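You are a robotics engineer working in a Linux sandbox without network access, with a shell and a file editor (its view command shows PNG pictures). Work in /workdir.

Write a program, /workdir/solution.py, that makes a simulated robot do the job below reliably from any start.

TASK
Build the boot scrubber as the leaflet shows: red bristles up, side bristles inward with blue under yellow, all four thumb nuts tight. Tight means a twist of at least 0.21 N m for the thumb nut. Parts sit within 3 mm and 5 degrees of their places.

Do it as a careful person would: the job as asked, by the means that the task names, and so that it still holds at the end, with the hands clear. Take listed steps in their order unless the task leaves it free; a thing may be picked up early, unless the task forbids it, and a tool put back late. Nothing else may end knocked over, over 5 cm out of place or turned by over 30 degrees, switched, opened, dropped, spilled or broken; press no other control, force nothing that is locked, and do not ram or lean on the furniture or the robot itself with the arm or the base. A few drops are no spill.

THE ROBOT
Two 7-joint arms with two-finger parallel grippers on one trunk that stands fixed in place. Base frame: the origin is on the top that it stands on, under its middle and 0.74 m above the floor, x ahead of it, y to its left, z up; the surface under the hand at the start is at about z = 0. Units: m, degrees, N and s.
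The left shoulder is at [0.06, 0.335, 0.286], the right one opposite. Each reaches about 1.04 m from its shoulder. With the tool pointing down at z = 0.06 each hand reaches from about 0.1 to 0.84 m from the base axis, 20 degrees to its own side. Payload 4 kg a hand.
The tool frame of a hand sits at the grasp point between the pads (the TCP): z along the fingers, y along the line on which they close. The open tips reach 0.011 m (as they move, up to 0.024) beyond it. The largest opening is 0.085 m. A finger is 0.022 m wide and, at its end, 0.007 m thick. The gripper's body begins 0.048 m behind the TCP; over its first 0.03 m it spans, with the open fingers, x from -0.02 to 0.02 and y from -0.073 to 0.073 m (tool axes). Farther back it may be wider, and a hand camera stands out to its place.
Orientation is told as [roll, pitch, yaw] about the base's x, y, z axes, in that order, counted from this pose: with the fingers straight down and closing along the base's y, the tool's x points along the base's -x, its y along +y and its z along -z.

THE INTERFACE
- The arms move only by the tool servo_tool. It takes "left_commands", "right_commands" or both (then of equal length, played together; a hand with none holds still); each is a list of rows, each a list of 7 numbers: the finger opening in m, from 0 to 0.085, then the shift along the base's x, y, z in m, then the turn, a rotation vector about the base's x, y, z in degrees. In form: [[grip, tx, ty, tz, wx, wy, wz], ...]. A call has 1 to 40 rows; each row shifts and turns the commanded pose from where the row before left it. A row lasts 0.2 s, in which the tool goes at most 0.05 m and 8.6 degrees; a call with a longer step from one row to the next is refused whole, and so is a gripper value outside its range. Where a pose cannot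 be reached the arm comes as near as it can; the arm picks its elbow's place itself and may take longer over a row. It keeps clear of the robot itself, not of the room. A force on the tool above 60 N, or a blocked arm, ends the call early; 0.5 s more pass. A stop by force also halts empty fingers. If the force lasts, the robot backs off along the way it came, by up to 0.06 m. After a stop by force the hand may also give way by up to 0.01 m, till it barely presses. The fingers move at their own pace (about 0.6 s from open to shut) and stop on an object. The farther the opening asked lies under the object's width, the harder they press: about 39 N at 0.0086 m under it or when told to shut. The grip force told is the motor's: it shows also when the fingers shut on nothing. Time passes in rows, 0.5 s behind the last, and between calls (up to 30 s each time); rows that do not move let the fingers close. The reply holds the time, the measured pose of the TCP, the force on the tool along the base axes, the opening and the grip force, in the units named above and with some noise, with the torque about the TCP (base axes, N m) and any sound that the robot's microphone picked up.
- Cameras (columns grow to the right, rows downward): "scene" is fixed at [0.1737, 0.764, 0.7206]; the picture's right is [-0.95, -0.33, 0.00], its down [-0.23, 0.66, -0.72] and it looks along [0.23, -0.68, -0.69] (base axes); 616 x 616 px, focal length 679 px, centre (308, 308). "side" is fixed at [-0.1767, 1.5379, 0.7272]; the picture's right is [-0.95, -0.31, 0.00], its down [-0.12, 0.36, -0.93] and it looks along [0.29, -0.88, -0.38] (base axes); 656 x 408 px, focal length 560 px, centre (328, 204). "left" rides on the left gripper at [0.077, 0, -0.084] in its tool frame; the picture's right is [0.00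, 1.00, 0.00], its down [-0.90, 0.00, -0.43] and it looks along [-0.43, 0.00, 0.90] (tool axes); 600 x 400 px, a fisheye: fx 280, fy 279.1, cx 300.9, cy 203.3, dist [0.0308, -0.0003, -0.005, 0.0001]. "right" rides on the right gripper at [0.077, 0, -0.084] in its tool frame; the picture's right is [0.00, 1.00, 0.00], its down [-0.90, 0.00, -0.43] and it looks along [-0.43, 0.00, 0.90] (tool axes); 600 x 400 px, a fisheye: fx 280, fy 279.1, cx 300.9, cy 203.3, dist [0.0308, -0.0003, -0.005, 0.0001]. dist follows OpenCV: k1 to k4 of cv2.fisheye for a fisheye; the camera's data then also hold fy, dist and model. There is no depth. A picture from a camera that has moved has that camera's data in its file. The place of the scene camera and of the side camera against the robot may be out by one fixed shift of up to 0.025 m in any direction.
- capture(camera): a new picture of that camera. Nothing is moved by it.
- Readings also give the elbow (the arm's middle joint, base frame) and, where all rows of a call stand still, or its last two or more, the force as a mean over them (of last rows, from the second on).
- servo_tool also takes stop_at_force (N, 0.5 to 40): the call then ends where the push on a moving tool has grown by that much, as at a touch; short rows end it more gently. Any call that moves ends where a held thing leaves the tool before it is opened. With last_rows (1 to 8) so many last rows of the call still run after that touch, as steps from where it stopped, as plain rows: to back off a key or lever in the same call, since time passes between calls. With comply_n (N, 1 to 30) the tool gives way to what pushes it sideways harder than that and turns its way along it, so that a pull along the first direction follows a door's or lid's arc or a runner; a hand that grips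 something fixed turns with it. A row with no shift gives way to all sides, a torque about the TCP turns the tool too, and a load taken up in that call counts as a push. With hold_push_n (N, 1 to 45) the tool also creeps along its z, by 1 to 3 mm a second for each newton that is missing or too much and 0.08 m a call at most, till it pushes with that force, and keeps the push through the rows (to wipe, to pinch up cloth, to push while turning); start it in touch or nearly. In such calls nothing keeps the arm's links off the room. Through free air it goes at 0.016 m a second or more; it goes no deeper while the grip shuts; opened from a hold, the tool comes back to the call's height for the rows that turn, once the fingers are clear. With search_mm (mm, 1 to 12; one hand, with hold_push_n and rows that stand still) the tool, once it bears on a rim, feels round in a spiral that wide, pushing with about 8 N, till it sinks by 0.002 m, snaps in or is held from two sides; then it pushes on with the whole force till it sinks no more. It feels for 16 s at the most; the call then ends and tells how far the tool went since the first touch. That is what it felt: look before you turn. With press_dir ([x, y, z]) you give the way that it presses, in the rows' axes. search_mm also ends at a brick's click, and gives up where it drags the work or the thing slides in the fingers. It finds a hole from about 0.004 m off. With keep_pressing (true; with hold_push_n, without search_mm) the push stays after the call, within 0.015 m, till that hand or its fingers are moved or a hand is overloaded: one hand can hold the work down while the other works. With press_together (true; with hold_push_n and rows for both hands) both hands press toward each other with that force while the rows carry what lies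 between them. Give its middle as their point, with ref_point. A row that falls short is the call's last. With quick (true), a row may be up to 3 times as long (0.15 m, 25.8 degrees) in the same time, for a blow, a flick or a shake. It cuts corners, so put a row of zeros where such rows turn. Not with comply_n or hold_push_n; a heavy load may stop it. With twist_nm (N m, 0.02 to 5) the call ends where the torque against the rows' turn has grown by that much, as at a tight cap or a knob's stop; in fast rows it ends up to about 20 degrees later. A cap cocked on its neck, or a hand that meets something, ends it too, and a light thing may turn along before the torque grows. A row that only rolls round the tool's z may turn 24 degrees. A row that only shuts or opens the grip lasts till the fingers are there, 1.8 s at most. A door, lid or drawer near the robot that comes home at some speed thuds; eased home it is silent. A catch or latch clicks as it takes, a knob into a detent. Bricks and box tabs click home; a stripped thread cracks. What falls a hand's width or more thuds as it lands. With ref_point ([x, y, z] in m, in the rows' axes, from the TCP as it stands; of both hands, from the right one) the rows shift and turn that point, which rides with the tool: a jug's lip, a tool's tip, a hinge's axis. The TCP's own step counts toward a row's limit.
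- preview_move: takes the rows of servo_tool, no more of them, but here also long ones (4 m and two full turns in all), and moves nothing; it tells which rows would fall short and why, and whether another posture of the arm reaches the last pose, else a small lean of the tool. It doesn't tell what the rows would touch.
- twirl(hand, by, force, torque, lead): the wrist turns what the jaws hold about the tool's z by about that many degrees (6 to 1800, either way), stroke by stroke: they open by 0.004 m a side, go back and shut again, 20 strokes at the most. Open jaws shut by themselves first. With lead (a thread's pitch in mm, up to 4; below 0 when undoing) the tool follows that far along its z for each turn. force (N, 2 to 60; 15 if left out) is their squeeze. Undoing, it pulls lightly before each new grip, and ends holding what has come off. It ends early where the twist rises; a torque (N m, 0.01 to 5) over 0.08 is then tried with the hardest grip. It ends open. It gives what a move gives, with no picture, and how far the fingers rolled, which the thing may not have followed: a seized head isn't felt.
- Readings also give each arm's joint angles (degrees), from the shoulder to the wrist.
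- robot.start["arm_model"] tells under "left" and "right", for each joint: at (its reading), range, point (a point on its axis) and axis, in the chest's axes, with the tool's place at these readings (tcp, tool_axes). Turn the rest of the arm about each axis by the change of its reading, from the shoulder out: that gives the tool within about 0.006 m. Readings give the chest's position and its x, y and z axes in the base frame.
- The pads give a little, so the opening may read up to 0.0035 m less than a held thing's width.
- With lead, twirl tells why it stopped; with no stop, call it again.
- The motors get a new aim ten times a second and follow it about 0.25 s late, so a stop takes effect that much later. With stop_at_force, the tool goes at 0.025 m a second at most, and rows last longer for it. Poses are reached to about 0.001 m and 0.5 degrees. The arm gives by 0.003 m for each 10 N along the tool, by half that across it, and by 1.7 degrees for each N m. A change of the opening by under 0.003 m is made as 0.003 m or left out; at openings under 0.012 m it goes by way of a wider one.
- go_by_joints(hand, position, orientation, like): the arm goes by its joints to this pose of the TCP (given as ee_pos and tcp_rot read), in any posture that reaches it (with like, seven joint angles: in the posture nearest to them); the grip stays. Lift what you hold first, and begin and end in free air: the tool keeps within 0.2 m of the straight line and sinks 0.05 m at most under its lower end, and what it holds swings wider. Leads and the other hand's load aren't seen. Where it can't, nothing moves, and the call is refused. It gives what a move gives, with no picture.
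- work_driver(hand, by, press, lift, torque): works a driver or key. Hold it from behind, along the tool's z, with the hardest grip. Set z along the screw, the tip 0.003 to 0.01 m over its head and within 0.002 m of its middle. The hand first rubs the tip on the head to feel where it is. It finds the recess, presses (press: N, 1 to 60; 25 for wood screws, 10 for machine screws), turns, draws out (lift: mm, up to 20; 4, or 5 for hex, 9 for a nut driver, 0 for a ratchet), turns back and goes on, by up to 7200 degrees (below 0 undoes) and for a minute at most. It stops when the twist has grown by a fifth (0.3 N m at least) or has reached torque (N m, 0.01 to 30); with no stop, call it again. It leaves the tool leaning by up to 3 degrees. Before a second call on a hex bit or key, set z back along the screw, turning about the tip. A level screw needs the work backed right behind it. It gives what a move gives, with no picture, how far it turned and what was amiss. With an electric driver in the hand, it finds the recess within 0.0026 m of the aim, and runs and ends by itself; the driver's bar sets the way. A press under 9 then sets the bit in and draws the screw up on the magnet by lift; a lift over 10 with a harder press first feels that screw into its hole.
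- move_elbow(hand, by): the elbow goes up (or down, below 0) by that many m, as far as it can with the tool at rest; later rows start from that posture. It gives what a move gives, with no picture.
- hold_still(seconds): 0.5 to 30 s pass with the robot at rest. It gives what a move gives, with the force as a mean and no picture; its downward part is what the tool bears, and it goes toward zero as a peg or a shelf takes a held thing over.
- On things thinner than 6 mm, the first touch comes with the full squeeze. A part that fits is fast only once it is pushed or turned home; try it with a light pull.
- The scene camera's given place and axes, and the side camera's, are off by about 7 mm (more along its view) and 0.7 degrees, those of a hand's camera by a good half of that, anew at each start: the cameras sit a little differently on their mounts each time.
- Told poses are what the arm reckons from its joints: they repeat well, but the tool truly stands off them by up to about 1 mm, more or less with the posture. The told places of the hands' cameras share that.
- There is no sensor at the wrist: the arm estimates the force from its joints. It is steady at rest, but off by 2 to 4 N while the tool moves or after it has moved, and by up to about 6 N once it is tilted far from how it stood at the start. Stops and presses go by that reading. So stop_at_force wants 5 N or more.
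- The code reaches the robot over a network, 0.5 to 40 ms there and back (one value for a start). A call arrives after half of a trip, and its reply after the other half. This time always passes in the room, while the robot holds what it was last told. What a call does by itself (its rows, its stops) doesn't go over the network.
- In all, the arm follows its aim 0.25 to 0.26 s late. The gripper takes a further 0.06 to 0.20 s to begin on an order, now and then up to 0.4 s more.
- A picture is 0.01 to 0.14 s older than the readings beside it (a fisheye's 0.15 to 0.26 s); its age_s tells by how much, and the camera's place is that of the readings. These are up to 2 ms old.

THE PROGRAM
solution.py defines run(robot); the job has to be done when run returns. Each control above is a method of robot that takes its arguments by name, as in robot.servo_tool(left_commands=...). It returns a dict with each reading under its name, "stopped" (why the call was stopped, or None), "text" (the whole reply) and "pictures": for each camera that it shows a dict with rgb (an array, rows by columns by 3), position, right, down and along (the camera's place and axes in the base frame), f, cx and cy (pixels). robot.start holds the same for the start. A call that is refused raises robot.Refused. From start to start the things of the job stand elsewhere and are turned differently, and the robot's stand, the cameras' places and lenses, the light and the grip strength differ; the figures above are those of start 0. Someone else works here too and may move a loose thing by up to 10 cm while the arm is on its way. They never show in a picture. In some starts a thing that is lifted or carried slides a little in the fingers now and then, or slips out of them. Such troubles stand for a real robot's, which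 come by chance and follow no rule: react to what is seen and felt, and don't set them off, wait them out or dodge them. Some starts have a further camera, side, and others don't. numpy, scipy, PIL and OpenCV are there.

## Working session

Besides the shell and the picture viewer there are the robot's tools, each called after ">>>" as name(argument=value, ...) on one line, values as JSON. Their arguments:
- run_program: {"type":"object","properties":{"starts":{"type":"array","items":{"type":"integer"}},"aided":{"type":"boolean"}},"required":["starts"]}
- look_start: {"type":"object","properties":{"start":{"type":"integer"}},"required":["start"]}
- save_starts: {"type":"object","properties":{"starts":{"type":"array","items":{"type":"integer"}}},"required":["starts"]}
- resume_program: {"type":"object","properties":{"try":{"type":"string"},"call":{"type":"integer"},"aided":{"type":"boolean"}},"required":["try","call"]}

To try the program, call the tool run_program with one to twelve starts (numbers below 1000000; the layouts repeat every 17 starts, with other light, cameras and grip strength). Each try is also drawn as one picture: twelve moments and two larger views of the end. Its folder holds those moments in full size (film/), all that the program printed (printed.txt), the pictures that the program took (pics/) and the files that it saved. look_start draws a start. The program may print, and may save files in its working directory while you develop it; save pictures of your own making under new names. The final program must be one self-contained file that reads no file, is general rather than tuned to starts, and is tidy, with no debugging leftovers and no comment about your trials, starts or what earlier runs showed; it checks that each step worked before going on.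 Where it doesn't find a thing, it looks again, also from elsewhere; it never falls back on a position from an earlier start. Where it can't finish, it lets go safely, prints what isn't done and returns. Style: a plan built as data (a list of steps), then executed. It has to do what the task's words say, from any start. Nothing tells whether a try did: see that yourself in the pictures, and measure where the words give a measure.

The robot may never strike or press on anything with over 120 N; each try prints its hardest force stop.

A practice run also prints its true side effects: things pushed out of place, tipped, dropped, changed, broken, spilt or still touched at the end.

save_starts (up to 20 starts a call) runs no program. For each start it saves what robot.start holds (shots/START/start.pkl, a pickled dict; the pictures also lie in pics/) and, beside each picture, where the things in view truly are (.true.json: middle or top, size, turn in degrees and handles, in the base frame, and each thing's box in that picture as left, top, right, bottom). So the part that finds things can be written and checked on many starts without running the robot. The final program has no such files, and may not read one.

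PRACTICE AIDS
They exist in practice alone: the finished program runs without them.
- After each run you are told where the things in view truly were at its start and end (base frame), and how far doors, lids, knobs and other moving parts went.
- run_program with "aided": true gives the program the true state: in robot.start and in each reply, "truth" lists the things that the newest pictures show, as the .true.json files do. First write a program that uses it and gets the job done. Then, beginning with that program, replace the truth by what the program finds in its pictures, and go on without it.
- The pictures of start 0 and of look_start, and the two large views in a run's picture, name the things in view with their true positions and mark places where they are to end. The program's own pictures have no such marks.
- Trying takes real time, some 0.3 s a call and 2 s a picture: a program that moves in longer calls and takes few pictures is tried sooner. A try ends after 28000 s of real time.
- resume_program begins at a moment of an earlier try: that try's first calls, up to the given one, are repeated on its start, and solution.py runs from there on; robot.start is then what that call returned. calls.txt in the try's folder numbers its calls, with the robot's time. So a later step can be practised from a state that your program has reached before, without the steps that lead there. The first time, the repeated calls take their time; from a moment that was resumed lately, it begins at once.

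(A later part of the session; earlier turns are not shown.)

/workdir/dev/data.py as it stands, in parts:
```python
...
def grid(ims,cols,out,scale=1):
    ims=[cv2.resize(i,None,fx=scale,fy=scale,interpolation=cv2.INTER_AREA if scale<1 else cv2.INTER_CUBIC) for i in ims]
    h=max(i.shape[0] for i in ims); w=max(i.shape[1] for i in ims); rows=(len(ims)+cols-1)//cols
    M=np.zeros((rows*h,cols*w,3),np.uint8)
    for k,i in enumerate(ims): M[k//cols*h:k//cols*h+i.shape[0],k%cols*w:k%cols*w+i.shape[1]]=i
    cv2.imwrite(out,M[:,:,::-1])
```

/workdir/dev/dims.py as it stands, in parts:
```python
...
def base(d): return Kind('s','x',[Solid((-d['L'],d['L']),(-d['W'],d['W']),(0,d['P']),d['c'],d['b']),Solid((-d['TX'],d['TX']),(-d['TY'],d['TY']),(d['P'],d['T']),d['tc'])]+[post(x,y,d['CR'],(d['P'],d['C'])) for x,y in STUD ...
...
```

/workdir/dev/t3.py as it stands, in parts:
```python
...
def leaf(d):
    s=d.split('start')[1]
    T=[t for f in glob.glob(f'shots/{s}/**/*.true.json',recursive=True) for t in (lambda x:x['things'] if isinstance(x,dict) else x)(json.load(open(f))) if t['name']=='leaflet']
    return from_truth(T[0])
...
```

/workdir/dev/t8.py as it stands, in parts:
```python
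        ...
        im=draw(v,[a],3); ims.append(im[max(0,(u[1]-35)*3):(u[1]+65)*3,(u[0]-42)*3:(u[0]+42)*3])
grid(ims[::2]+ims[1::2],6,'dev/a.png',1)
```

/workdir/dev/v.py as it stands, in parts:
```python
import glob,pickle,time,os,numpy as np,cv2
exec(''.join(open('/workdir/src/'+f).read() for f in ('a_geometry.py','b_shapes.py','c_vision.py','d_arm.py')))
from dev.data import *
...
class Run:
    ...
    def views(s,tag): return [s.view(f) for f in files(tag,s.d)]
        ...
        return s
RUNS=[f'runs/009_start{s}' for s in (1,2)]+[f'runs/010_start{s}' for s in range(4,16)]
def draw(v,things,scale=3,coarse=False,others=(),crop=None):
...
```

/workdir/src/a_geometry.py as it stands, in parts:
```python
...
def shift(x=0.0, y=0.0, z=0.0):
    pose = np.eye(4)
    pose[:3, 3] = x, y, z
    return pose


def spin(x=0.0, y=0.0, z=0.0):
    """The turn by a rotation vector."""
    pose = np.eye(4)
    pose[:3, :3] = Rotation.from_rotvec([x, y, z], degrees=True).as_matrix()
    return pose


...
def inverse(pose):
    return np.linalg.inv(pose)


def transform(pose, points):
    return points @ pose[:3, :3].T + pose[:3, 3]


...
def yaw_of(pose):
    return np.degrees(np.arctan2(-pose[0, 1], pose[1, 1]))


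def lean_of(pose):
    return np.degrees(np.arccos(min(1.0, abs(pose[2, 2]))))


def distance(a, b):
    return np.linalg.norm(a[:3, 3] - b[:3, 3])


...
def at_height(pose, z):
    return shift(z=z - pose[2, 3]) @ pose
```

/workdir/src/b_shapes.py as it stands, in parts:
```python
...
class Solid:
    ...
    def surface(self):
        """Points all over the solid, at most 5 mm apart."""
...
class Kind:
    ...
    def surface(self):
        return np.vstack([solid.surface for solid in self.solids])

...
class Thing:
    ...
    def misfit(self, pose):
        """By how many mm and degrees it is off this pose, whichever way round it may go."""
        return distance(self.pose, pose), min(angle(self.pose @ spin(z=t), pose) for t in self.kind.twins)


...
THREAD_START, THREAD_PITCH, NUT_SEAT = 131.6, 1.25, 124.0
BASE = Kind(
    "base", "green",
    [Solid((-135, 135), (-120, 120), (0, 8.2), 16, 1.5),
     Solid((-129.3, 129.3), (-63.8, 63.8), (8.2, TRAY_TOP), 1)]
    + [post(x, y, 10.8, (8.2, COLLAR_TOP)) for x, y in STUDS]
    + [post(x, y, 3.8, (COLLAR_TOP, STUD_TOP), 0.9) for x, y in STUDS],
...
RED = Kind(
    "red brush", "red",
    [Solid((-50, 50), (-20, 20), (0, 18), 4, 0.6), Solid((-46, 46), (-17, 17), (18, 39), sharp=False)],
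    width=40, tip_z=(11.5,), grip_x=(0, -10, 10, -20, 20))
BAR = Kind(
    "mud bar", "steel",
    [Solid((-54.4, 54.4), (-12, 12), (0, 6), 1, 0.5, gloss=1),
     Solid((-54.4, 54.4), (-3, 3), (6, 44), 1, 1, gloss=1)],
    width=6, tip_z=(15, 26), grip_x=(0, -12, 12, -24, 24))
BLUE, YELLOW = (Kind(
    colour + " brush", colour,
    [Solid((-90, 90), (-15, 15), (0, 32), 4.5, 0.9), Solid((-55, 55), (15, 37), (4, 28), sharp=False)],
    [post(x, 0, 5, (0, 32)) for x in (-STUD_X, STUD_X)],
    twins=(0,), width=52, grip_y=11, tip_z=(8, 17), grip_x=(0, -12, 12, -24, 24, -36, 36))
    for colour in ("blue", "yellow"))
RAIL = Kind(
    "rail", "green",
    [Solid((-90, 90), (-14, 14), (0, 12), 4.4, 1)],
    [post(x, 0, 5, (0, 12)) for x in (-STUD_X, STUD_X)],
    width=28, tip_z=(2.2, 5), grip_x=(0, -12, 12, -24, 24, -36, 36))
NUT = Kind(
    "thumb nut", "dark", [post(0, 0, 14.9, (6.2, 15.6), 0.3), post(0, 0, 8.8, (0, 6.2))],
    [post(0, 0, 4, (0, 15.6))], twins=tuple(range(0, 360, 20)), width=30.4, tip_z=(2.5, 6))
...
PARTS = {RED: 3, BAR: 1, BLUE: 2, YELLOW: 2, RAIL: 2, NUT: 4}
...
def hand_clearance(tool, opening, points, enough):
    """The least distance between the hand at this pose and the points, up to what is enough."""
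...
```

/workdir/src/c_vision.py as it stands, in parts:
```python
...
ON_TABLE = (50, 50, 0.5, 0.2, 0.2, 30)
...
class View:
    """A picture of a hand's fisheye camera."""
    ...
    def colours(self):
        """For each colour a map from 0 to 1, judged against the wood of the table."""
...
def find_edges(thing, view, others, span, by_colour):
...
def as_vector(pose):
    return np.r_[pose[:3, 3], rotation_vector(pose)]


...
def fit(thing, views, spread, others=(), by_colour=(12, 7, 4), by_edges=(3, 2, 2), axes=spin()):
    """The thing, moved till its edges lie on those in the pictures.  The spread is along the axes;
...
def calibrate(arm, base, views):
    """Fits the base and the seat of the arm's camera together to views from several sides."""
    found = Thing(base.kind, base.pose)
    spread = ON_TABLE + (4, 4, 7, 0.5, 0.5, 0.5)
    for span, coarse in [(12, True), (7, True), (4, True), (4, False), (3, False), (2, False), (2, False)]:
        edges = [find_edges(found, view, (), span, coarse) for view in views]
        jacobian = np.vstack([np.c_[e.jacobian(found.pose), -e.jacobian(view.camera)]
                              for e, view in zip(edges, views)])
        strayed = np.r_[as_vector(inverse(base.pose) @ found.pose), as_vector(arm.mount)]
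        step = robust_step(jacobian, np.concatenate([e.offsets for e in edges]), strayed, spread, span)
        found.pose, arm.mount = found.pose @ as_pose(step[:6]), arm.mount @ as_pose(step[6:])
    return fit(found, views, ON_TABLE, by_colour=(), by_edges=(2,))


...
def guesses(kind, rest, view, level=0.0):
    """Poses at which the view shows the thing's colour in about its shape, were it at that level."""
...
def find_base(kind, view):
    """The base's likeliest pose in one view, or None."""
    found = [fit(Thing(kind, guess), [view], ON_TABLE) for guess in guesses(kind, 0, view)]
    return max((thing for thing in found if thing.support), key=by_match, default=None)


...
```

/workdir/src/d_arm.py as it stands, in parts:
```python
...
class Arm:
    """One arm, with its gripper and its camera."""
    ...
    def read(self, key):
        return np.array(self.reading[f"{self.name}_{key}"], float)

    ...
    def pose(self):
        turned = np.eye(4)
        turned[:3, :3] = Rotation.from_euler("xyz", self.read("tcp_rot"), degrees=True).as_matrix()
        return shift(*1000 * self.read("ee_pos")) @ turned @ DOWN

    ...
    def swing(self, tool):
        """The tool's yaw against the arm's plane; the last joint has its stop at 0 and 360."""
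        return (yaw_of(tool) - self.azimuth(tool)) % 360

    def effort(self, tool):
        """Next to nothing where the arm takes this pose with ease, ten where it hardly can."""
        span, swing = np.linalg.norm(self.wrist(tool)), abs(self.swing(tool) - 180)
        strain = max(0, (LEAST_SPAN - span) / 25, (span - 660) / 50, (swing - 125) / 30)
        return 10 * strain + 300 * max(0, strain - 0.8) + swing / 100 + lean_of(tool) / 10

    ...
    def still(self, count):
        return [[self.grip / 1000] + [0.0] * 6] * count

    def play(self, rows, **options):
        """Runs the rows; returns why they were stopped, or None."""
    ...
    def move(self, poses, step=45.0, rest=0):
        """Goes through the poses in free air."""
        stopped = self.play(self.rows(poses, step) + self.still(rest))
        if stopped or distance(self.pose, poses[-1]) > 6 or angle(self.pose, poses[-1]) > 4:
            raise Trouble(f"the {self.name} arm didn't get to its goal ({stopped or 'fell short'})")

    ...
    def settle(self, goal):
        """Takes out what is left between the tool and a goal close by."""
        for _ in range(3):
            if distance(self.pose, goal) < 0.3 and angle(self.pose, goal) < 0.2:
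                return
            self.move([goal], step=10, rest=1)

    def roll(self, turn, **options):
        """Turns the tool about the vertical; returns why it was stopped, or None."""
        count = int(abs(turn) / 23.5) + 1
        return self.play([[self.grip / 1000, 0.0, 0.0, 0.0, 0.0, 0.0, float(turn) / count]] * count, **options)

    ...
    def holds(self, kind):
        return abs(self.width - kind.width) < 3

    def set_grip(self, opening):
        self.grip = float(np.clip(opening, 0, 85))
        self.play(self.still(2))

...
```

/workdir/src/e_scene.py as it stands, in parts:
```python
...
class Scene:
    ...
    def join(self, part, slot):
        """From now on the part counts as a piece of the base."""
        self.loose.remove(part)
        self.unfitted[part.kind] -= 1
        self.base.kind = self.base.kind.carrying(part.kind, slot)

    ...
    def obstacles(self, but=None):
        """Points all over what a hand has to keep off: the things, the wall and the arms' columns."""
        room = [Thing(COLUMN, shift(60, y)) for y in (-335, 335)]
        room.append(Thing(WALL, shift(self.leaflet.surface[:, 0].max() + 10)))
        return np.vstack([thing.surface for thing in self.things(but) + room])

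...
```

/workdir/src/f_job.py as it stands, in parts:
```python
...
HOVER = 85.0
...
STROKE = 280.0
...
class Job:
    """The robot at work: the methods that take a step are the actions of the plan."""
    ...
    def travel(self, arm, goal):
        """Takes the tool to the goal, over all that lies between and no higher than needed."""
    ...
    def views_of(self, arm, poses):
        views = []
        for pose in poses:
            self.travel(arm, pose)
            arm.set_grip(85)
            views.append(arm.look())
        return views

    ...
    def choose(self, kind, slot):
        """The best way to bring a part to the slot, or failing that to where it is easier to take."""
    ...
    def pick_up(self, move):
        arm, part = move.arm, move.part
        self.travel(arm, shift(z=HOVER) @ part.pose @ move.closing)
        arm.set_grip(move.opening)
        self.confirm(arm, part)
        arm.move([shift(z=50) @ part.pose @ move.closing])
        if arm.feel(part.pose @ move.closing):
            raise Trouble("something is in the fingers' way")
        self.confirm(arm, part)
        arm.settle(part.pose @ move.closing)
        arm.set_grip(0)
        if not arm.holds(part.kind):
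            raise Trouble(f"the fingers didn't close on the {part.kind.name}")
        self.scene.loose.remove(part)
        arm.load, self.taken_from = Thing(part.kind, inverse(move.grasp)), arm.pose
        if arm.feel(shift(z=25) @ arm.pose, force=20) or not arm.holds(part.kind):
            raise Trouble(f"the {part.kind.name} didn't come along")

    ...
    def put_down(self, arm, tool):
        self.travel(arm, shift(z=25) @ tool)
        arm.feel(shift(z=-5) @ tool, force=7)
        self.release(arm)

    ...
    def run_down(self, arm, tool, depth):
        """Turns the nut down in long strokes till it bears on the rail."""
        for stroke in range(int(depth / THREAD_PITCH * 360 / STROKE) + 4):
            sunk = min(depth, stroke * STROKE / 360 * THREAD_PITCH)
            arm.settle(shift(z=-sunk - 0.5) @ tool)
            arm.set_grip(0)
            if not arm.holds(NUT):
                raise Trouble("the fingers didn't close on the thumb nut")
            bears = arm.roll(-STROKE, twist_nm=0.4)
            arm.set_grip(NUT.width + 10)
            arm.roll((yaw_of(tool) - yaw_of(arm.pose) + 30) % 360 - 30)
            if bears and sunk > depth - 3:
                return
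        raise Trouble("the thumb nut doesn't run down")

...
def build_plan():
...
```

```bash
cd /workdir; df -h . | tail -1; ls runs/010_start4/pics | head -12 | tr '\n' ' '; python3 - <<'E'
p='/workdir/src/f_job.py'; s=open(p).read()
s=s.replace('''        self.travel(arm, shift(z=HOVER) @ part.pose @ move.closing)
        arm.set_grip(move.opening)
''','''        arm.grip = move.opening
        self.travel(arm, shift(z=HOVER) @ part.pose @ move.closing)
''')
s=s.replace('''        self.travel(arm, shift(z=25) @ tool)
        arm.set_grip(NUT.width + 12)
''','''        arm.grip = NUT.width + 12
        self.travel(arm, shift(z=25) @ tool)
''')
s=s.replace('''            self.travel(arm, pose)
            arm.set_grip(85)
''','''            self.travel(arm, pose)
            if arm.grip < 85:
                arm.set_grip(85)
''')
s=s.replace('''        for stroke in range(int(depth / THREAD_PITCH * 360 / STROKE) + 4):
            sunk = min(depth, stroke * STROKE / 360 * THREAD_PITCH)
            arm.settle(shift(z=-sunk - 0.5) @ tool)
''','''        sunk = 0.0
        for _ in range(int(depth / THREAD_PITCH * 360 / STROKE) + 5):
            arm.settle(shift(z=-min(sunk, depth) - 0.5) @ tool)
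''')
s=s.replace('''            arm.roll((yaw_of(tool) - yaw_of(arm.pose) + 30) % 360 - 30)
''','''            turned = (yaw_of(tool) - yaw_of(arm.pose) + 30) % 360 - 30
            arm.roll(turned)
            sunk += THREAD_PITCH * turned / 360
''')
open(p,'w').write(s)
p='/workdir/src/d_arm.py'; s=open(p).read()
s=s.replace("return abs(self.width - kind.width) < 3","return -4 < self.width - kind.width < 3")
open(p,'w').write(s)
E
cat > src/z_dev.py <<'E'


# ---- development logging
import sys, time, pickle
_T0 = time.time(); _S = {'n': 0, 'truth': [], 'job': None}
np.set_printoptions(precision=1, suppress=True, linewidth=200)
_KINDS = {'red bottom brush': RED, 'mud bar': BAR, 'blue side brush': BLUE, 'yellow side brush': YELLOW, 'clamp rail': RAIL, 'thumb nut': NUT}
def _log(*a):
    j = _S['job']; print(f"[{int(time.time()-_T0)} {int(time.process_time())} t{j.active.reading['t'] if j else 0}]", *a)
def _true(kind, pose):
    T = [t for t in _S['truth'] if _KINDS.get(t['name']) is kind]
    if not T: return ''
    c = transform(pose, (kind.surface.min(0) + kind.surface.max(0)) / 2)
    t = min(T, key=lambda t: np.linalg.norm(np.array(t['centre'])*1000 - c))
    return f"err {c - np.array(t['centre'])*1000} tilt {t['tilt']}"
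def _wrap(cls, name, after=None, before=None):
    old = getattr(cls, name) if cls else globals()[name]
    def new(*a, **k):
        if before: before(*a, **k)
        r = old(*a, **k)
        if after: after(r, *a, **k)
        return r
    setattr(cls, name, new) if cls else globals().__setitem__(name, new)
    return new
def _look(self):
    self.play(self.still(1)); o = self.robot.capture(camera=self.name); _S['truth'] = o.get('truth', []); p = o['pictures'][self.name]; v = View(p, self); v.n = _S['n']
    sc = _S['job'].scene; pk = lambda t: None if t is None else (t.kind.name, t.pose)
    pickle.dump(dict(picture={k: x for k, x in p.items() if k != 'rgb'}, png=cv2.imencode('.png', p['rgb'])[1], truth=_S['truth'], reading={k: x for k, x in self.reading.items() if k not in ('pictures', 'truth', 'text')}, hand=self.name, mount=self.mount, base=pk(sc.base), leaflet=pk(sc.leaflet), loose=[pk(t) for t in sc.loose], load=pk(self.load), joined=_S.setdefault('joined', [])[:]), open(f"v{_S['n']:03d}.pkl", 'wb')); _S['n'] += 1
    return v
Arm.look = _look
_wrap(Scene, 'join', before=lambda s, part, slot: (_S.setdefault('joined', []).append((part.kind.name, slot)), _log('  joined', part.kind.name, np.array(part.misfit(s.base.pose @ slot)), _true(part.kind, s.base.pose @ slot))))
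_wrap(Job, 'carry_out', before=lambda s, step: _log('STEP', step.text))
_wrap(None, 'calibrate', after=lambda r, arm, b, v: _log('  calib', arm.name, as_vector(arm.mount), 'base', r.pose[:3, 3], f'{yaw_of(r.pose):.1f} m {r.match:.2f}'))
_wrap(None, 'find_leaflet', after=lambda r, *a: _log('  leaflet', r.pose[:2, 3], f'm {r.match:.2f}'))
_wrap(None, 'recognise', after=lambda r, kind, views, others, tumbled=False: _log('  recognise', kind.name, 'T' if tumbled else '', f'v{views[0].n}-{views[-1].n}', [f"{t.pose[:3,3].round()} y{yaw_of(t.pose):.0f} l{lean_of(t.pose):.0f} m{t.match:.2f}" for t in r]))
_wrap(Job, 'choose', after=lambda m, s, kind, slot: _log('  move', m.arm.name, m.part.pose[:3, 3].round(), f'yaw {yaw_of(m.part.pose):.0f} grasp', m.grasp[:3, 3].round(), f'lean {lean_of(m.grasp):.0f}/{lean_of(m.closing):.0f} op {m.opening:.0f} goal', m.goal[:3, 3].round(), 'eff %.1f %.1f' % (m.arm.effort(m.part.pose @ m.closing), m.arm.effort(m.goal @ m.grasp)), 'room %.1f %.1f' % (hand_clearance(m.part.pose @ m.closing, m.opening, s.scene.obstacles(m.part), 20), hand_clearance(m.goal @ m.grasp, kind.width + 10, s.scene.obstacles(m.part), 20))))
_refit = refit
def refit(thing, views, spread, others=()):
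    r = _refit(thing, views, spread, others)
    if len(views) == 1 or (r.match < 0.7 and sys._getframe(1).f_code.co_name in ('update', 'follow_base')): _log('    refit', thing.kind.name, f'v{views[-1].n} m {r.match:.2f} sup {r.support}/{r.shown} d {distance(r.pose, thing.pose):.1f}', _true(r.kind, r.pose))
    return r
_wrap(None, 'fit_in_fingers', after=lambda r, t, v, o: _log('    inhand', f'v{v.n} m {r.match:.2f}', as_vector(inverse(v.tool) @ r.pose @ inverse(t.pose) @ v.tool @ spin())[3:], transform(inverse(v.tool), r.pose[:3, 3]) - transform(inverse(v.tool), t.pose[:3, 3]), _true(r.kind, r.pose)))
def _felt(r, s, goal, force=10.0, **o):
    if r or o: _log('    feel', 'hit' if r else 'free', (s.pose - goal)[:3, 3], 'F', s.read('ft_force'), f'w {s.width:.1f}', o or '', (s.reading['stopped'] or '')[:70] if 'changed by' not in (s.reading['stopped'] or '') else '')
_wrap(Arm, 'feel', after=_felt)
_wrap(Arm, 'roll', after=lambda r, s, turn, **o: r and _log('    roll', f'z {s.pose[2,3]:.1f} sw {s.swing(s.pose):.0f} T', s.reading[s.name + '_wrist_torque'], s.read('ft_force'), r[:80]))
_wrap(Job, 'twist_tight', before=lambda *a: _log('  twist'))
_run = run
def run(robot):
    sys.stdout = open('log.txt', 'w', buffering=1)
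    init = Job.__init__
    def new(s, robot): init(s, robot); _S['job'] = s
    Job.__init__ = new
    class Proxy:
        def __getattr__(s, k):
            f = getattr(robot, k)
            if k == 'twirl':
                def g(**a):
                    o = f(**a); _log('    twirl', o.get('fingers rolled'), o.get('strokes'), o['stopped'], [(t['centre'], t['yaw']) for t in o.get('truth', []) if 'nut' in t['name'] and np.linalg.norm(np.array(t['centre']) - o[a['hand'] + '_ee_pos']) < .05]); return o
                return g
            if k == 'move_elbow':
                def g(**a):
                    o = f(**a); _log('    elbow', a['hand']); return o
                return g
            return f
    try: _run(Proxy())
    except Exception:
        import traceback; traceback.print_exc(file=sys.stdout)
    _log('END')
E
cat > mk.sh <<'E'
#!/bin/bash
cd /workdir/src; cat a_geometry.py b_shapes.py c_vision.py d_arm.py e_scene.py f_job.py "$@" > ../solution.py; cd ..; python3 -m py_compile solution.py && wc -l solution.py
E
chmod +x mk.sh; ./mk.sh z_dev.py
sed -i "s/('a_geometry.py','b_shapes.py','c_vision.py','d_arm.py')/('a_geometry.py','b_shapes.py','c_vision.py','d_arm.py','e_scene.py','f_job.py')/" dev/v.py
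cat > dev/t9.py <<'E'
from dev.v import *
from dev.t3 import leaf
import sys
class FR:
    Refused=Exception
    def __init__(s,r): s.start=r
for d in RUNS[int(sys.argv[1])::2]:
    r=Run(d); V=r.views('base'); t0=time.time()
    B=[t for t in V[0].truth if t.kind is BASE][0]
    o=[]
    for v in V[1:3]:
        F=sorted([fit(Thing(BASE,g),[v],ON_TABLE) for g in guesses(BASE,0,v)],key=by_match)[::-1]
        o.append([(round(float(f.match),2),int(f.misfit(B.pose)[1])) for f in F[:2]])
    job=Job(FR(V[0].arm.reading)); sc=job.scene; sc.base=B; sc.leaflet=leaf(d)
    T={}
    for v in r.views('side')+V:
        for t in v.truth:
            if t.kind in PARTS: T[(t.kind.name,tuple(t.t['centre']))]=t
    sc.loose=list(T.values()); sc.spots=[p.pose[:2,3] for p in sc.loose]; out=''
    for st in build_plan()[1:15]:
        t0=time.time(); job.failed=[]; slot=st.slot if st.kind is not NUT else at_height(st.slot,THREAD_START)
        try: m=job.choose(st.kind,slot)
        except Trouble as e: out+=' NONE'; continue
        room=hand_clearance(m.part.pose@m.closing,m.opening,sc.obstacles(m.part),20); job.active=m.arm
        out+=f" {st.kind.name[0]}{m.arm.name[0].upper()} x{m.grasp[0,3]:.0f} l{lean_of(m.closing):.0f} r{room:.0f} e{m.arm.effort(m.part.pose@m.closing):.0f}{' RELAY' if distance(m.goal,B.pose@slot)>1 else ''} {time.time()-t0:.0f}s|"
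        sc.join(m.part,st.slot)
    print(d[-7:],o,out,flush=True)
E
python3 -m dev.t9 0 > /tmp/o0 2>&1 & python3 -m dev.t9 1 > /tmp/o1 2>&1; wait; cat /tmp/o0 /tmp/o1
```

```text
/dev/vda        252G  3.3G   78G   4% /
000_left.json 000_left.png 000_right.json 000_right.png 000_scene.json 000_scene.png 000_side.json 000_side.png 002_right.json 002_right.png 005_right.json 005_right.png 1351 solution.py
_start1 [[(0.91, 0), (0.68, 179)], [(0.87, 0), (0.63, 179)]]  rL x20 l0 r10 e0 5s| rL x10 l0 r7 e1 4s| rL x0 l0 r9 e1 0s| mR x0 l0 r20 e1 0s| bL x0 l0 r9 e1 0s| bL x-24 l0 r9 e0 0s| yL x0 l0 r20 e1 0s| yR x0 l0 r20 e1 0s| rR x-18 l15 r20 e2 0s| rL x-6 l15 r20 e2 0s| tR x0 l0 r20 e0 0s| tR x0 l0 r20 e0 0s| tL x0 l0 r20 e0 0s| tL x0 l0 r20 e0 0s|
_start4 [[(0.9, 0), (0.68, 179)], [(0.89, 0), (0.67, 179)]]  rL x10 l0 r9 e0 4s| rL x0 l0 r1 e1 5s| rL x0 l0 r14 e1 0s| mL x0 l0 r20 e0 0s| bL x0 l0 r10 e1 0s| bR x12 l0 r8 e1 0s| yL x0 l0 r20 e1 0s| yR x3 l8 r17 e2 0s| rR x-3 l8 r20 e1 0s| rL x-33 l22 r20 e2 0s| tL x0 l0 r20 e1 0s| tL x0 l0 r20 e0 1s| tL x0 l0 r20 e0 0s| tR x-3 l8 r12 e2 1s|
_start6 [[(0.87, 0), (0.66, 179)], [(0.82, 0), (0.63, 179)]]  rL x20 l0 r4 e0 6s| rL x0 l0 r2 e1 5s| rL x0 l0 r20 e1 0s| mL x0 l0 r20 e0 0s| bL x0 l0 r17 e1 0s| bR x12 l0 r7 e1 1s| yL x0 l0 r20 e1 0s| yR x3 l8 r17 e2 0s| rR x-9 l22 r20 e2 0s| rL x-18 l15 r20 e3 0s| tL x0 l0 r13 e1 0s| tR x0 l0 r20 e0 0s| tL x0 l0 r20 e0 0s| tL x0 l0 r20 e0 0s|
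_start8 [[(0.48, 0), (0.45, 179)], [(0.45, 0), (0.43, 179)]]  rL x10 l0 r13 e0 4s| rL x0 l0 r1 e1 4s| rL x0 l0 r12 e1 0s| mL x0 l0 r20 e0 0s| bL x12 l0 r12 e1 0s| bR x0 l0 r14 e1 0s| yL x0 l0 r14 e1 0s| yL x-8 l22 r20 e2 0s| rL x3 l8 r12 e2 0s| rL x0 l0 r14 e0 0s| tR x0 l0 r20 e0 0s| tR x0 l0 r20 e0 0s| tL x0 l0 r20 e0 0s| tL x0 l0 r20 e0 0s|
start10 [[(0.91, 0), (0.69, 179)], [(0.86, 0), (0.64, 179)]]  rL x10 l0 r9 e0 1s| rL x0 l0 r12 e1 0s| rL x0 l0 r20 e1 0s| mL x0 l0 r20 e1 0s| bL x0 l0 r8 e1 0s| bR x0 l0 r12 e1 0s| yL x0 l0 r20 e1 0s| yL x-8 l22 r12 e2 0s| rL x0 l0 r20 e0 0s| rR x-36 l0 r12 e0 0s| tR x0 l0 r20 e0 0s| tR x0 l0 r20 e0 0s| tL x0 l0 r20 e0 0s| tL x0 l0 r20 e0 0s|
start12 [[(0.81, 0), (0.5, 179)], [(0.86, 0), (0.63, 179)]]  rL x10 l0 r12 e0 1s| rL x0 l0 r1 e1 4s| rL x0 l0 r9 e1 1s| mL x0 l0 r18 e1 0s| bL x0 l0 r14 e1 0s| bR x0 l0 r8 e1 0s| yR x3 l8 r20 e1 0s| yL x-15 l8 r20 e1 0s| rR x-3 l8 r20 e1 0s| rL x0 l0 r20 e0 0s| tR x0 l0 r20 e0 0s| tR x0 l0 r20 e0 0s| tL x0 l0 r20 e0 0s| tL x0 l0 r11 e1 0s|
start14 [[(0.54, 0), (0.46, 179)], [(0.75, 0), (0.45, 179)]]  rL x10 l0 r10 e0 5s| rL x-10 l0 r7 e1 4s| rL x-23 l8 r3 e2 2s| mL x0 l0 r20 e0 0s| bL x0 l0 r12 e1 0s| bR x24 l0 r9 e1 1s| yL x0 l0 r6 e1 0s| yR x0 l0 r12 e4 0s| rL x0 l0 r20 e1 0s| rL x-9 l22 r20 e3 0s| tR x0 l0 r20 e0 0s| tR x0 l0 r20 e0 0s| tL x0 l0 r20 e0 0s| tL x0 l0 r20 e0 0s|
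_start2 [[(0.92, 0), (0.72, 179)], [(0.87, 0), (0.65, 179)]]  rL x10 l0 r13 e0 2s| rL x0 l0 r9 e1 1s| rL x0 l0 r20 e1 0s| mL x0 l0 r20 e0 0s| bL x-24 l0 r9 e1 1s| bR x0 l0 r10 e1 0s| yL x0 l0 r20 e1 0s| yL x-8 l22 r17 e2 0s| rL x0 l0 r20 e1 0s| rL x-45 l22 r20 e7 0s| tR x0 l0 r20 e0 0s| tR x0 l0 r10 e1 0s| tL x0 l0 r20 e0 0s| tL x-3 l8 r20 e1 0s|
_start5 [[(0.42, 0), (0.39, 1)], [(0.42, 0), (0.4, 179)]]  rL x10 l0 r16 e0 2s| rL x0 l0 r9 e1 1s| rL x0 l0 r9 e1 1s| mR x0 l0 r20 e1 0s| bL x0 l0 r19 e1 0s| bL x-15 l8 r9 e1 0s| yL x0 l0 r11 e1 0s| yR x0 l0 r11 e1 0s| rR x-9 l22 r20 e2 0s| rL x-6 l15 r20 e2 0s| tR x0 l0 r20 e0 0s| tR x0 l0 r20 e0 0s| tL x0 l0 r20 e0 0s| tL x0 l0 r20 e0 0s|
_start7 [[(0.55, 0), (0.48, 179)], [(0.86, 0), (0.6, 179)]]  rL x10 l0 r9 e1 4s| rL x0 l0 r8 e0 1s| rL x20 l0 r13 e1 1s| mL x0 l0 r20 e0 0s| bL x12 l0 r7 e1 0s| bR x0 l0 r17 e1 0s| yL x0 l0 r20 e1 0s| yL x-8 l22 r10 e2 0s| rR x-12 l0 r20 e0 0s| rL x-33 l22 r20 e2 0s| tL x0 l0 r20 e1 0s| tR x0 l0 r12 e0 0s| tL x0 l0 r20 e0 0s| tL x0 l0 r20 e0 0s|
_start9 [[(0.88, 0), (0.52, 179)], [(0.9, 0), (0.68, 179)]]  rL x3 l8 r8 e1 5s| rL x23 l8 r5 e2 4s| rL x0 l0 r12 e1 0s| mL x0 l0 r19 e0 0s| bL x0 l0 r9 e1 0s| bR x0 l0 r11 e1 0s| yL x0 l0 r20 e1 0s| yL x-20 l22 r7 e2 0s| rR x-3 l8 r20 e1 0s| rL x-12 l0 r20 e0 0s| tR x0 l0 r20 e0 0s| tR x0 l0 r20 e0 0s| tL x0 l0 r20 e0 0s| tL x0 l0 r10 e0 0s|
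start11 [[(0.9, 0), (0.7, 179)], [(0.87, 0), (0.66, 179)]]  rL x10 l0 r9 e1 2s| rL x0 l0 r20 e1 1s| rL x-10 l0 r12 e0 0s| mL x0 l0 r20 e1 0s| bL x0 l0 r9 e1 0s| bR x36 l0 r12 e1 1s| yL x0 l0 r20 e1 0s| yL x-15 l8 r11 e1 0s| rL x0 l0 r20 e2 0s| rL x-21 l22 r20 e3 0s| tR x0 l0 r9 e0 0s| tR x0 l0 r20 e0 0s| tL x0 l0 r20 e0 0s| tL x0 l0 r20 e0 0s|
start13 [[(0.9, 0), (0.69, 179)], [(0.86, 0), (0.66, 179)]]  rL x10 l0 r10 e0 1s| rL x0 l0 r15 e1 1s| rL x0 l0 r12 e1 0s| mL x0 l0 r14 e0 0s| bL x12 l0 r6 e1 1s| bR x0 l0 r9 e1 0s| yL x0 l0 r12 e1 0s| yR x0 l0 r20 e2 0s| rL x0 l0 r20 e1 0s| rL x-21 l22 r20 e2 0s| tR x0 l0 r20 e0 0s| tR x-3 l8 r20 e1 0s| tL x0 l0 r20 e0 0s| tL x0 l0 r20 e0 0s|
start15 [[(0.56, 0), (0.45, 179)], [(0.84, 0), (0.45, 179)]]  rL x10 l0 r13 e0 2s| rL x0 l0 r9 e1 2s| rL x20 l0 r10 e1 1s| mR x0 l0 r16 e1 0s| bR x36 l0 r14 e0 1s| bR x0 l0 r15 e1 0s| yL x0 l0 r20 e1 0s| yL x-8 l22 r20 e2 0s| rR x-3 l8 r20 e1 0s| rL x-18 l15 r20 e2 0s| tR x0 l0 r20 e0 0s| tR x0 l0 r11 e1 0s| tL x0 l0 r20 e0 0s| tL x0 l0 r20 e0 0s|
```

```bash
cd /workdir; cat > dev/t10.py <<'E'
from dev.v import *
ims=[]
for s in (5,8,14,15,7):
    r=Run(f'runs/010_start{s}'); V=r.views('base'); B=[t for t in V[0].truth if t.kind is BASE][0]
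    for v in V[1:3]:
        G=list(guesses(BASE,0,v)); o=[]
        for g in G[:2]:
            t=Thing(BASE,g); o.append((np.round(t.misfit(B.pose)).tolist(),[round(float(fit(t,[v],ON_TABLE,(),c,e).match),2) for c,e in (((12,7,4),(3,2,2)),((20,12,7),(8,6,4,3,2,2)),((),(16,12,8,6,4,3,2,2)))]))
        print(s,o,round(fit(B,[v],ON_TABLE,(),(),(8,6,4,3,2,2)).match,2))
    v=V[1]; ims+=[draw(v,[fit(Thing(BASE,G[0]),[v],ON_TABLE)],1),np.repeat((v.colours['green']*255).astype(np.uint8)[...,None],3,2)]
grid(ims[:6:2]+ims[1:6:2],3,'dev/a.png',0.8)
E
python3 -m dev.t10
```

```text
5 [([7.0, 4.0], [0.42, 0.7, 0.67]), ([188.0, 4.0], [0.39, 0.36, 0.43])] 0.68
5 [([7.0, 4.0], [0.36, 0.74, 0.73]), ([184.0, 4.0], [0.32, 0.35, 0.37])] 0.73
8 [([7.0, 5.0], [0.48, 0.6, 0.62]), ([190.0, 5.0], [0.38, 0.38, 0.41])] 0.64
8 [([12.0, 5.0], [0.37, 0.68, 0.78]), ([183.0, 5.0], [0.38, 0.39, 0.32])] 0.5
14 [([13.0, 1.0], [0.54, 0.9, 0.9]), ([182.0, 1.0], [0.41, 0.54, 0.56])] 0.9
14 [([11.0, 1.0], [0.75, 0.84, 0.84]), ([182.0, 1.0], [0.4, 0.4, 0.38])] 0.84
15 [([5.0, 3.0], [0.56, 0.92, 0.92]), ([182.0, 3.0], [0.35, 0.37, 0.36])] 0.92
15 [([5.0, 3.0], [0.84, 0.86, 0.86]), ([182.0, 3.0], [0.38, 0.39, 0.38])] 0.86
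7 [([6.0, 3.0], [0.55, 0.89, 0.89]), ([184.0, 3.0], [0.32, 0.36, 0.31])] 0.89
7 [([6.0, 3.0], [0.86, 0.86, 0.86]), ([184.0, 3.0], [0.36, 0.37, 0.33])] 0.86
```

View /workdir/dev/a.png

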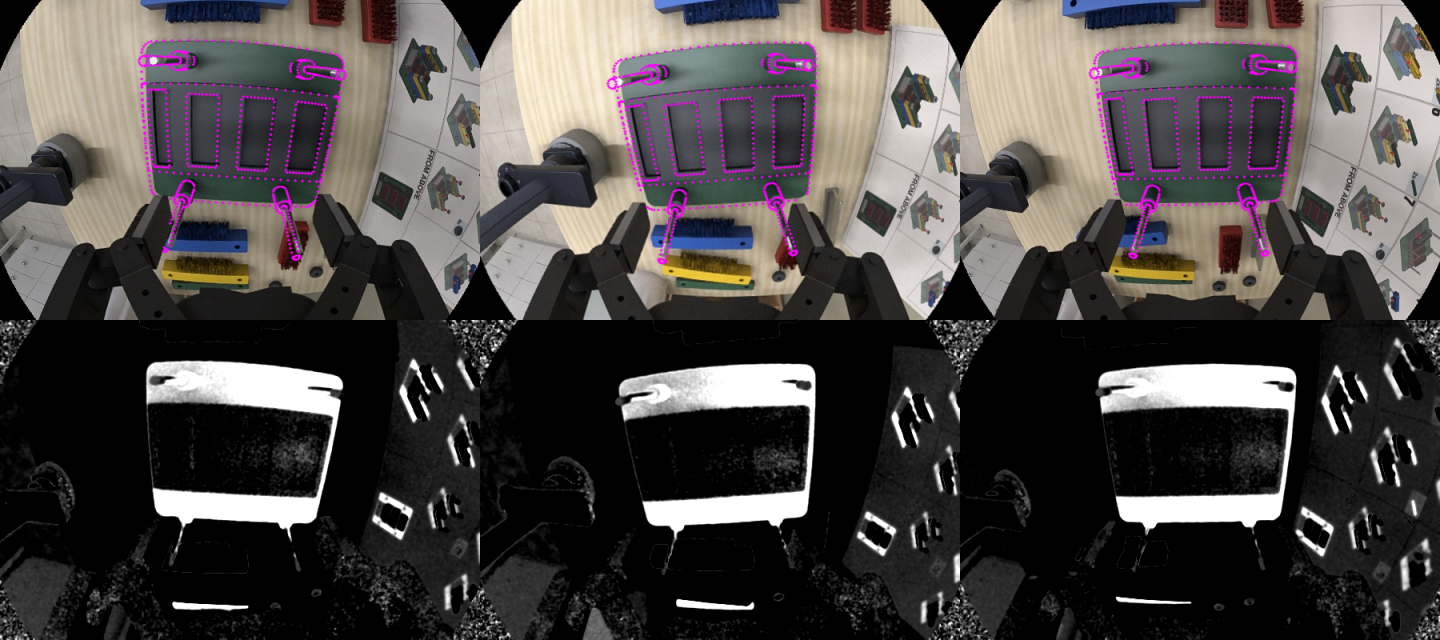

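```bash
cd /workdir; python3 - <<'E'
p='/workdir/src/c_vision.py'; s=open(p).read()
s=s.replace('''    """The base's likeliest pose in one view, or None."""
    found = [fit(Thing(kind, guess), [view], ON_TABLE) for guess in guesses(kind, 0, view)]
''','''    """The base's likeliest pose in one view of a camera that needn't be calibrated, or None."""
    found = [fit(Thing(kind, guess), [view], (50, 50, 7, 0.5, 0.5, 30), (), (), (16, 12, 8, 6, 4, 3, 2, 2))
             for guess in guesses(kind, 0, view)]
''')
s=s.replace('''    found = Thing(base.kind, base.pose)
    spread = ON_TABLE + (4, 4, 7, 0.5, 0.5, 0.5)
    for span, coarse in [(12, True), (7, True), (4, True), (4, False), (3, False), (2, False), (2, False)]:
        edges = [find_edges(found, view, (), span, coarse) for view in views]
''','''    guess = shift(*base.pose[:2, 3]) @ spin(z=yaw_of(base.pose))
    found, spread = Thing(base.kind, guess), ON_TABLE + (4, 4, 7, 0.5, 0.5, 0.5)
    for span in (16, 12, 8, 6, 4, 3, 2, 2):
        edges = [find_edges(found, view, (), span, by_colour=False) for view in views]
''').replace("as_vector(inverse(base.pose) @ found.pose), as_vector(arm.mount)","as_vector(inverse(guess) @ found.pose), as_vector(arm.mount)")
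open(p,'w').write(s)
E
cat > dev/t10.py <<'E'
from dev.v import *
import sys
for d in RUNS[int(sys.argv[1])::2]:
    r=Run(d); V=r.views('base'); B=[t for t in V[0].truth if t.kind is BASE][0]
    F=[find_base(BASE,v) for v in V[1:3]]
    c=calibrate(V[0].arm,F[0],V[:4]); c2=calibrate(V[4].arm,c,V[4:])
    print(d[-7:],[(round(float(f.match),2),np.round(f.misfit(B.pose)).tolist()) for f in F],'%.2f %.2f'%(c.match,c2.match),np.array(c.misfit(B.pose)),np.array(c2.misfit(B.pose)))
E
python3 -m dev.t10 0 > /tmp/o0 2>&1 & python3 -m dev.t10 1 > /tmp/o1 2>&1; wait; cat /tmp/o0 /tmp/o1; ./mk.sh z_dev.py
```

```text
_start1 [(0.9, [10.0, 1.0]), (0.89, [10.0, 1.0])] 0.91 0.90 [0.88 0.53] [0.82 0.75]
_start4 [(0.9, [5.0, 0.0]), (0.89, [5.0, 0.0])] 0.90 0.90 [0.69 0.05] [0.42 0.11]
_start6 [(0.87, [3.0, 0.0]), (0.83, [3.0, 0.0])] 0.85 0.91 [0.68 0.36] [0.76 0.25]
_start8 [(0.93, [10.0, 1.0]), (0.89, [10.0, 1.0])] 0.92 0.91 [0.87 0.43] [0.61 0.74]
start10 [(0.92, [6.0, 0.0]), (0.87, [6.0, 1.0])] 0.90 0.92 [0.77 0.35] [1.17 0.36]
start12 [(0.92, [6.0, 0.0]), (0.87, [6.0, 0.0])] 0.91 0.92 [0.88 0.56] [0.77 0.2 ]
start14 [(0.89, [8.0, 0.0]), (0.89, [8.0, 0.0])] 0.91 0.91 [0.73 0.84] [1.02 0.68]
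_start2 [(0.93, [4.0, 0.0]), (0.88, [4.0, 0.0])] 0.91 0.90 [0.61 0.17] [0.81 0.11]
_start5 [(0.94, [8.0, 1.0]), (0.89, [8.0, 0.0])] 0.93 0.91 [1.06 0.08] [0.59 0.12]
_start7 [(0.89, [5.0, 1.0]), (0.87, [5.0, 1.0])] 0.89 0.90 [1.  0.5] [0.35 0.08]
_start9 [(0.9, [9.0, 1.0]), (0.91, [10.0, 1.0])] 0.91 0.88 [0.88 0.57] [0.86 0.29]
start11 [(0.9, [5.0, 0.0]), (0.87, [6.0, 0.0])] 0.90 0.91 [0.67 0.13] [0.36 0.31]
start13 [(0.9, [6.0, 0.0]), (0.86, [4.0, 0.0])] 0.88 0.91 [1.38 0.3 ] [0.95 0.31]
start15 [(0.91, [6.0, 0.0]), (0.89, [6.0, 0.0])] 0.91 0.88 [0.78 0.13] [1.53 0.06]
1352 solution.py
```

>>> run_program(starts=[17,21], aided=true)

```text
start 17: the program ran to its end; ended at 413 s after 317 calls; force stops 0; side effects: none; picture: runs/012_start17/film.png
truly, at the start (base frame, m): boot scrubber base middle [0.302, 0.044, 0.071], turned -90.0 degrees; red bottom brush middle [0.411, 0.247, 0.02], turned -92.0 degrees; red bottom brush middle [0.429, -0.185, 0.02], turned -94.0 degrees; red bottom brush middle [0.5, 0.261, 0.02], turned -95.0 degrees; mud bar middle [0.487, -0.156, 0.022], turned -93.0 degrees; blue side brush middle [0.2, 0.216, 0.016], turned -87.0 degrees; yellow side brush middle [0.277, 0.313, 0.016], turned -88.0 degrees; clamp rail middle [0.214, 0.387, 0.006], turned -85.0 degrees; blue side brush middle [0.287, -0.136, 0.016], turned 82.0 degrees; yellow side brush middle [0.272, -0.228, 0.016], turned 92.0 degrees; clamp rail middle [0.252, -0.332, 0.006], turned -85.0 degrees; thumb nut middle [0.347, 0.23, 0.008], turned -129.0 degrees; thumb nut middle [0.453, 0.406, 0.008], turned -86.0 degrees; thumb nut middle [0.412, -0.279, 0.008], turned -76.0 degrees; thumb nut middle [0.548, -0.248, 0.008], turned -89.0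 degrees; leaflet middle [0.626, 0.106, 0.14], turned -90.0 degrees
truly, at the end (base frame, m): boot scrubber base middle [0.302, 0.044, 0.071], turned -90.0 degrees; red bottom brush middle [0.395, 0.044, 0.031], turned -90.0 degrees; red bottom brush middle [0.428, -0.185, 0.02], turned -93.0 degrees; red bottom brush middle [0.5, 0.261, 0.02], turned -95.0 degrees; mud bar middle [0.487, -0.156, 0.022], turned -93.0 degrees; blue side brush middle [0.2, 0.216, 0.016], turned -87.0 degrees; yellow side brush middle [0.277, 0.313, 0.016], turned -88.0 degrees; clamp rail middle [0.214, 0.387, 0.006], turned -85.0 degrees; blue side brush middle [0.287, -0.136, 0.016], turned 82.0 degrees; yellow side brush middle [0.272, -0.228, 0.016], turned 92.0 degrees; clamp rail middle [0.252, -0.332, 0.006], turned -85.0 degrees; thumb nut middle [0.347, 0.23, 0.008], turned -129.0 degrees; thumb nut middle [0.453, 0.406, 0.008], turned -86.0 degrees; thumb nut middle [0.412, -0.279, 0.008], turned -76.0 degrees; thumb nut middle [0.548, -0.248, 0.008], turned -89.0 degrees; leaflet middle [0.626, 0.106, 0.14], turned -90.0 degrees

start 21: the program ran to its end; ended at 562 s after 467 calls; force stops 0; side effects: none; picture: runs/012_start21/film.png
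truly, at the start (base frame, m): boot scrubber base middle [0.304, 0.051, 0.071], turned -85.0 degrees; red bottom brush middle [0.389, 0.254, 0.02], turned -92.0 degrees; red bottom brush middle [0.375, -0.16, 0.02], turned -90.0 degrees; red bottom brush middle [0.447, 0.25, 0.02], turned -90.0 degrees; mud bar middle [0.433, -0.161, 0.022], turned -90.0 degrees; blue side brush middle [0.172, 0.232, 0.016], turned -94.0 degrees; yellow side brush middle [0.235, 0.318, 0.016], turned -86.0 degrees; clamp rail middle [0.196, 0.395, 0.006], turned -84.0 degrees; blue side brush middle [0.182, -0.138, 0.016], turned 94.0 degrees; yellow side brush middle [0.239, -0.231, 0.016], turned 85.0 degrees; clamp rail middle [0.302, -0.322, 0.006], turned -91.0 degrees; thumb nut middle [0.38, 0.371, 0.008], turned -57.0 degrees; thumb nut middle [0.499, 0.36, 0.008], turned -116.0 degrees; thumb nut middle [0.382, -0.246, 0.008], turned -95.0 degrees; thumb nut middle [0.564, -0.225, 0.008], turned -67.0 degrees; leaflet middle [0.574, 0.043, 0.14], turned -92.0 degrees
truly, at the end (base frame, m): boot scrubber base middle [0.304, 0.051, 0.071], turned -85.0 degrees; red bottom brush middle [0.389, 0.254, 0.02], turned -92.0 degrees; red bottom brush middle [0.397, 0.059, 0.031], turned -86.0 degrees; red bottom brush middle [0.447, 0.25, 0.02], turned -90.0 degrees; mud bar middle [0.433, -0.161, 0.022], turned -90.0 degrees; blue side brush middle [0.172, 0.232, 0.016], turned -94.0 degrees; yellow side brush middle [0.235, 0.318, 0.016], turned -86.0 degrees; clamp rail middle [0.196, 0.395, 0.006], turned -84.0 degrees; blue side brush middle [0.182, -0.138, 0.016], turned 94.0 degrees; yellow side brush middle [0.239, -0.231, 0.016], turned 85.0 degrees; clamp rail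 middle [0.302, -0.322, 0.006], turned -91.0 degrees; thumb nut middle [0.38, 0.371, 0.008], turned -57.0 degrees; thumb nut middle [0.499, 0.36, 0.008], turned -116.0 degrees; thumb nut middle [0.382, -0.246, 0.008], turned -95.0 degrees; thumb nut middle [0.564, -0.225, 0.008], turned -67.0 degrees
```

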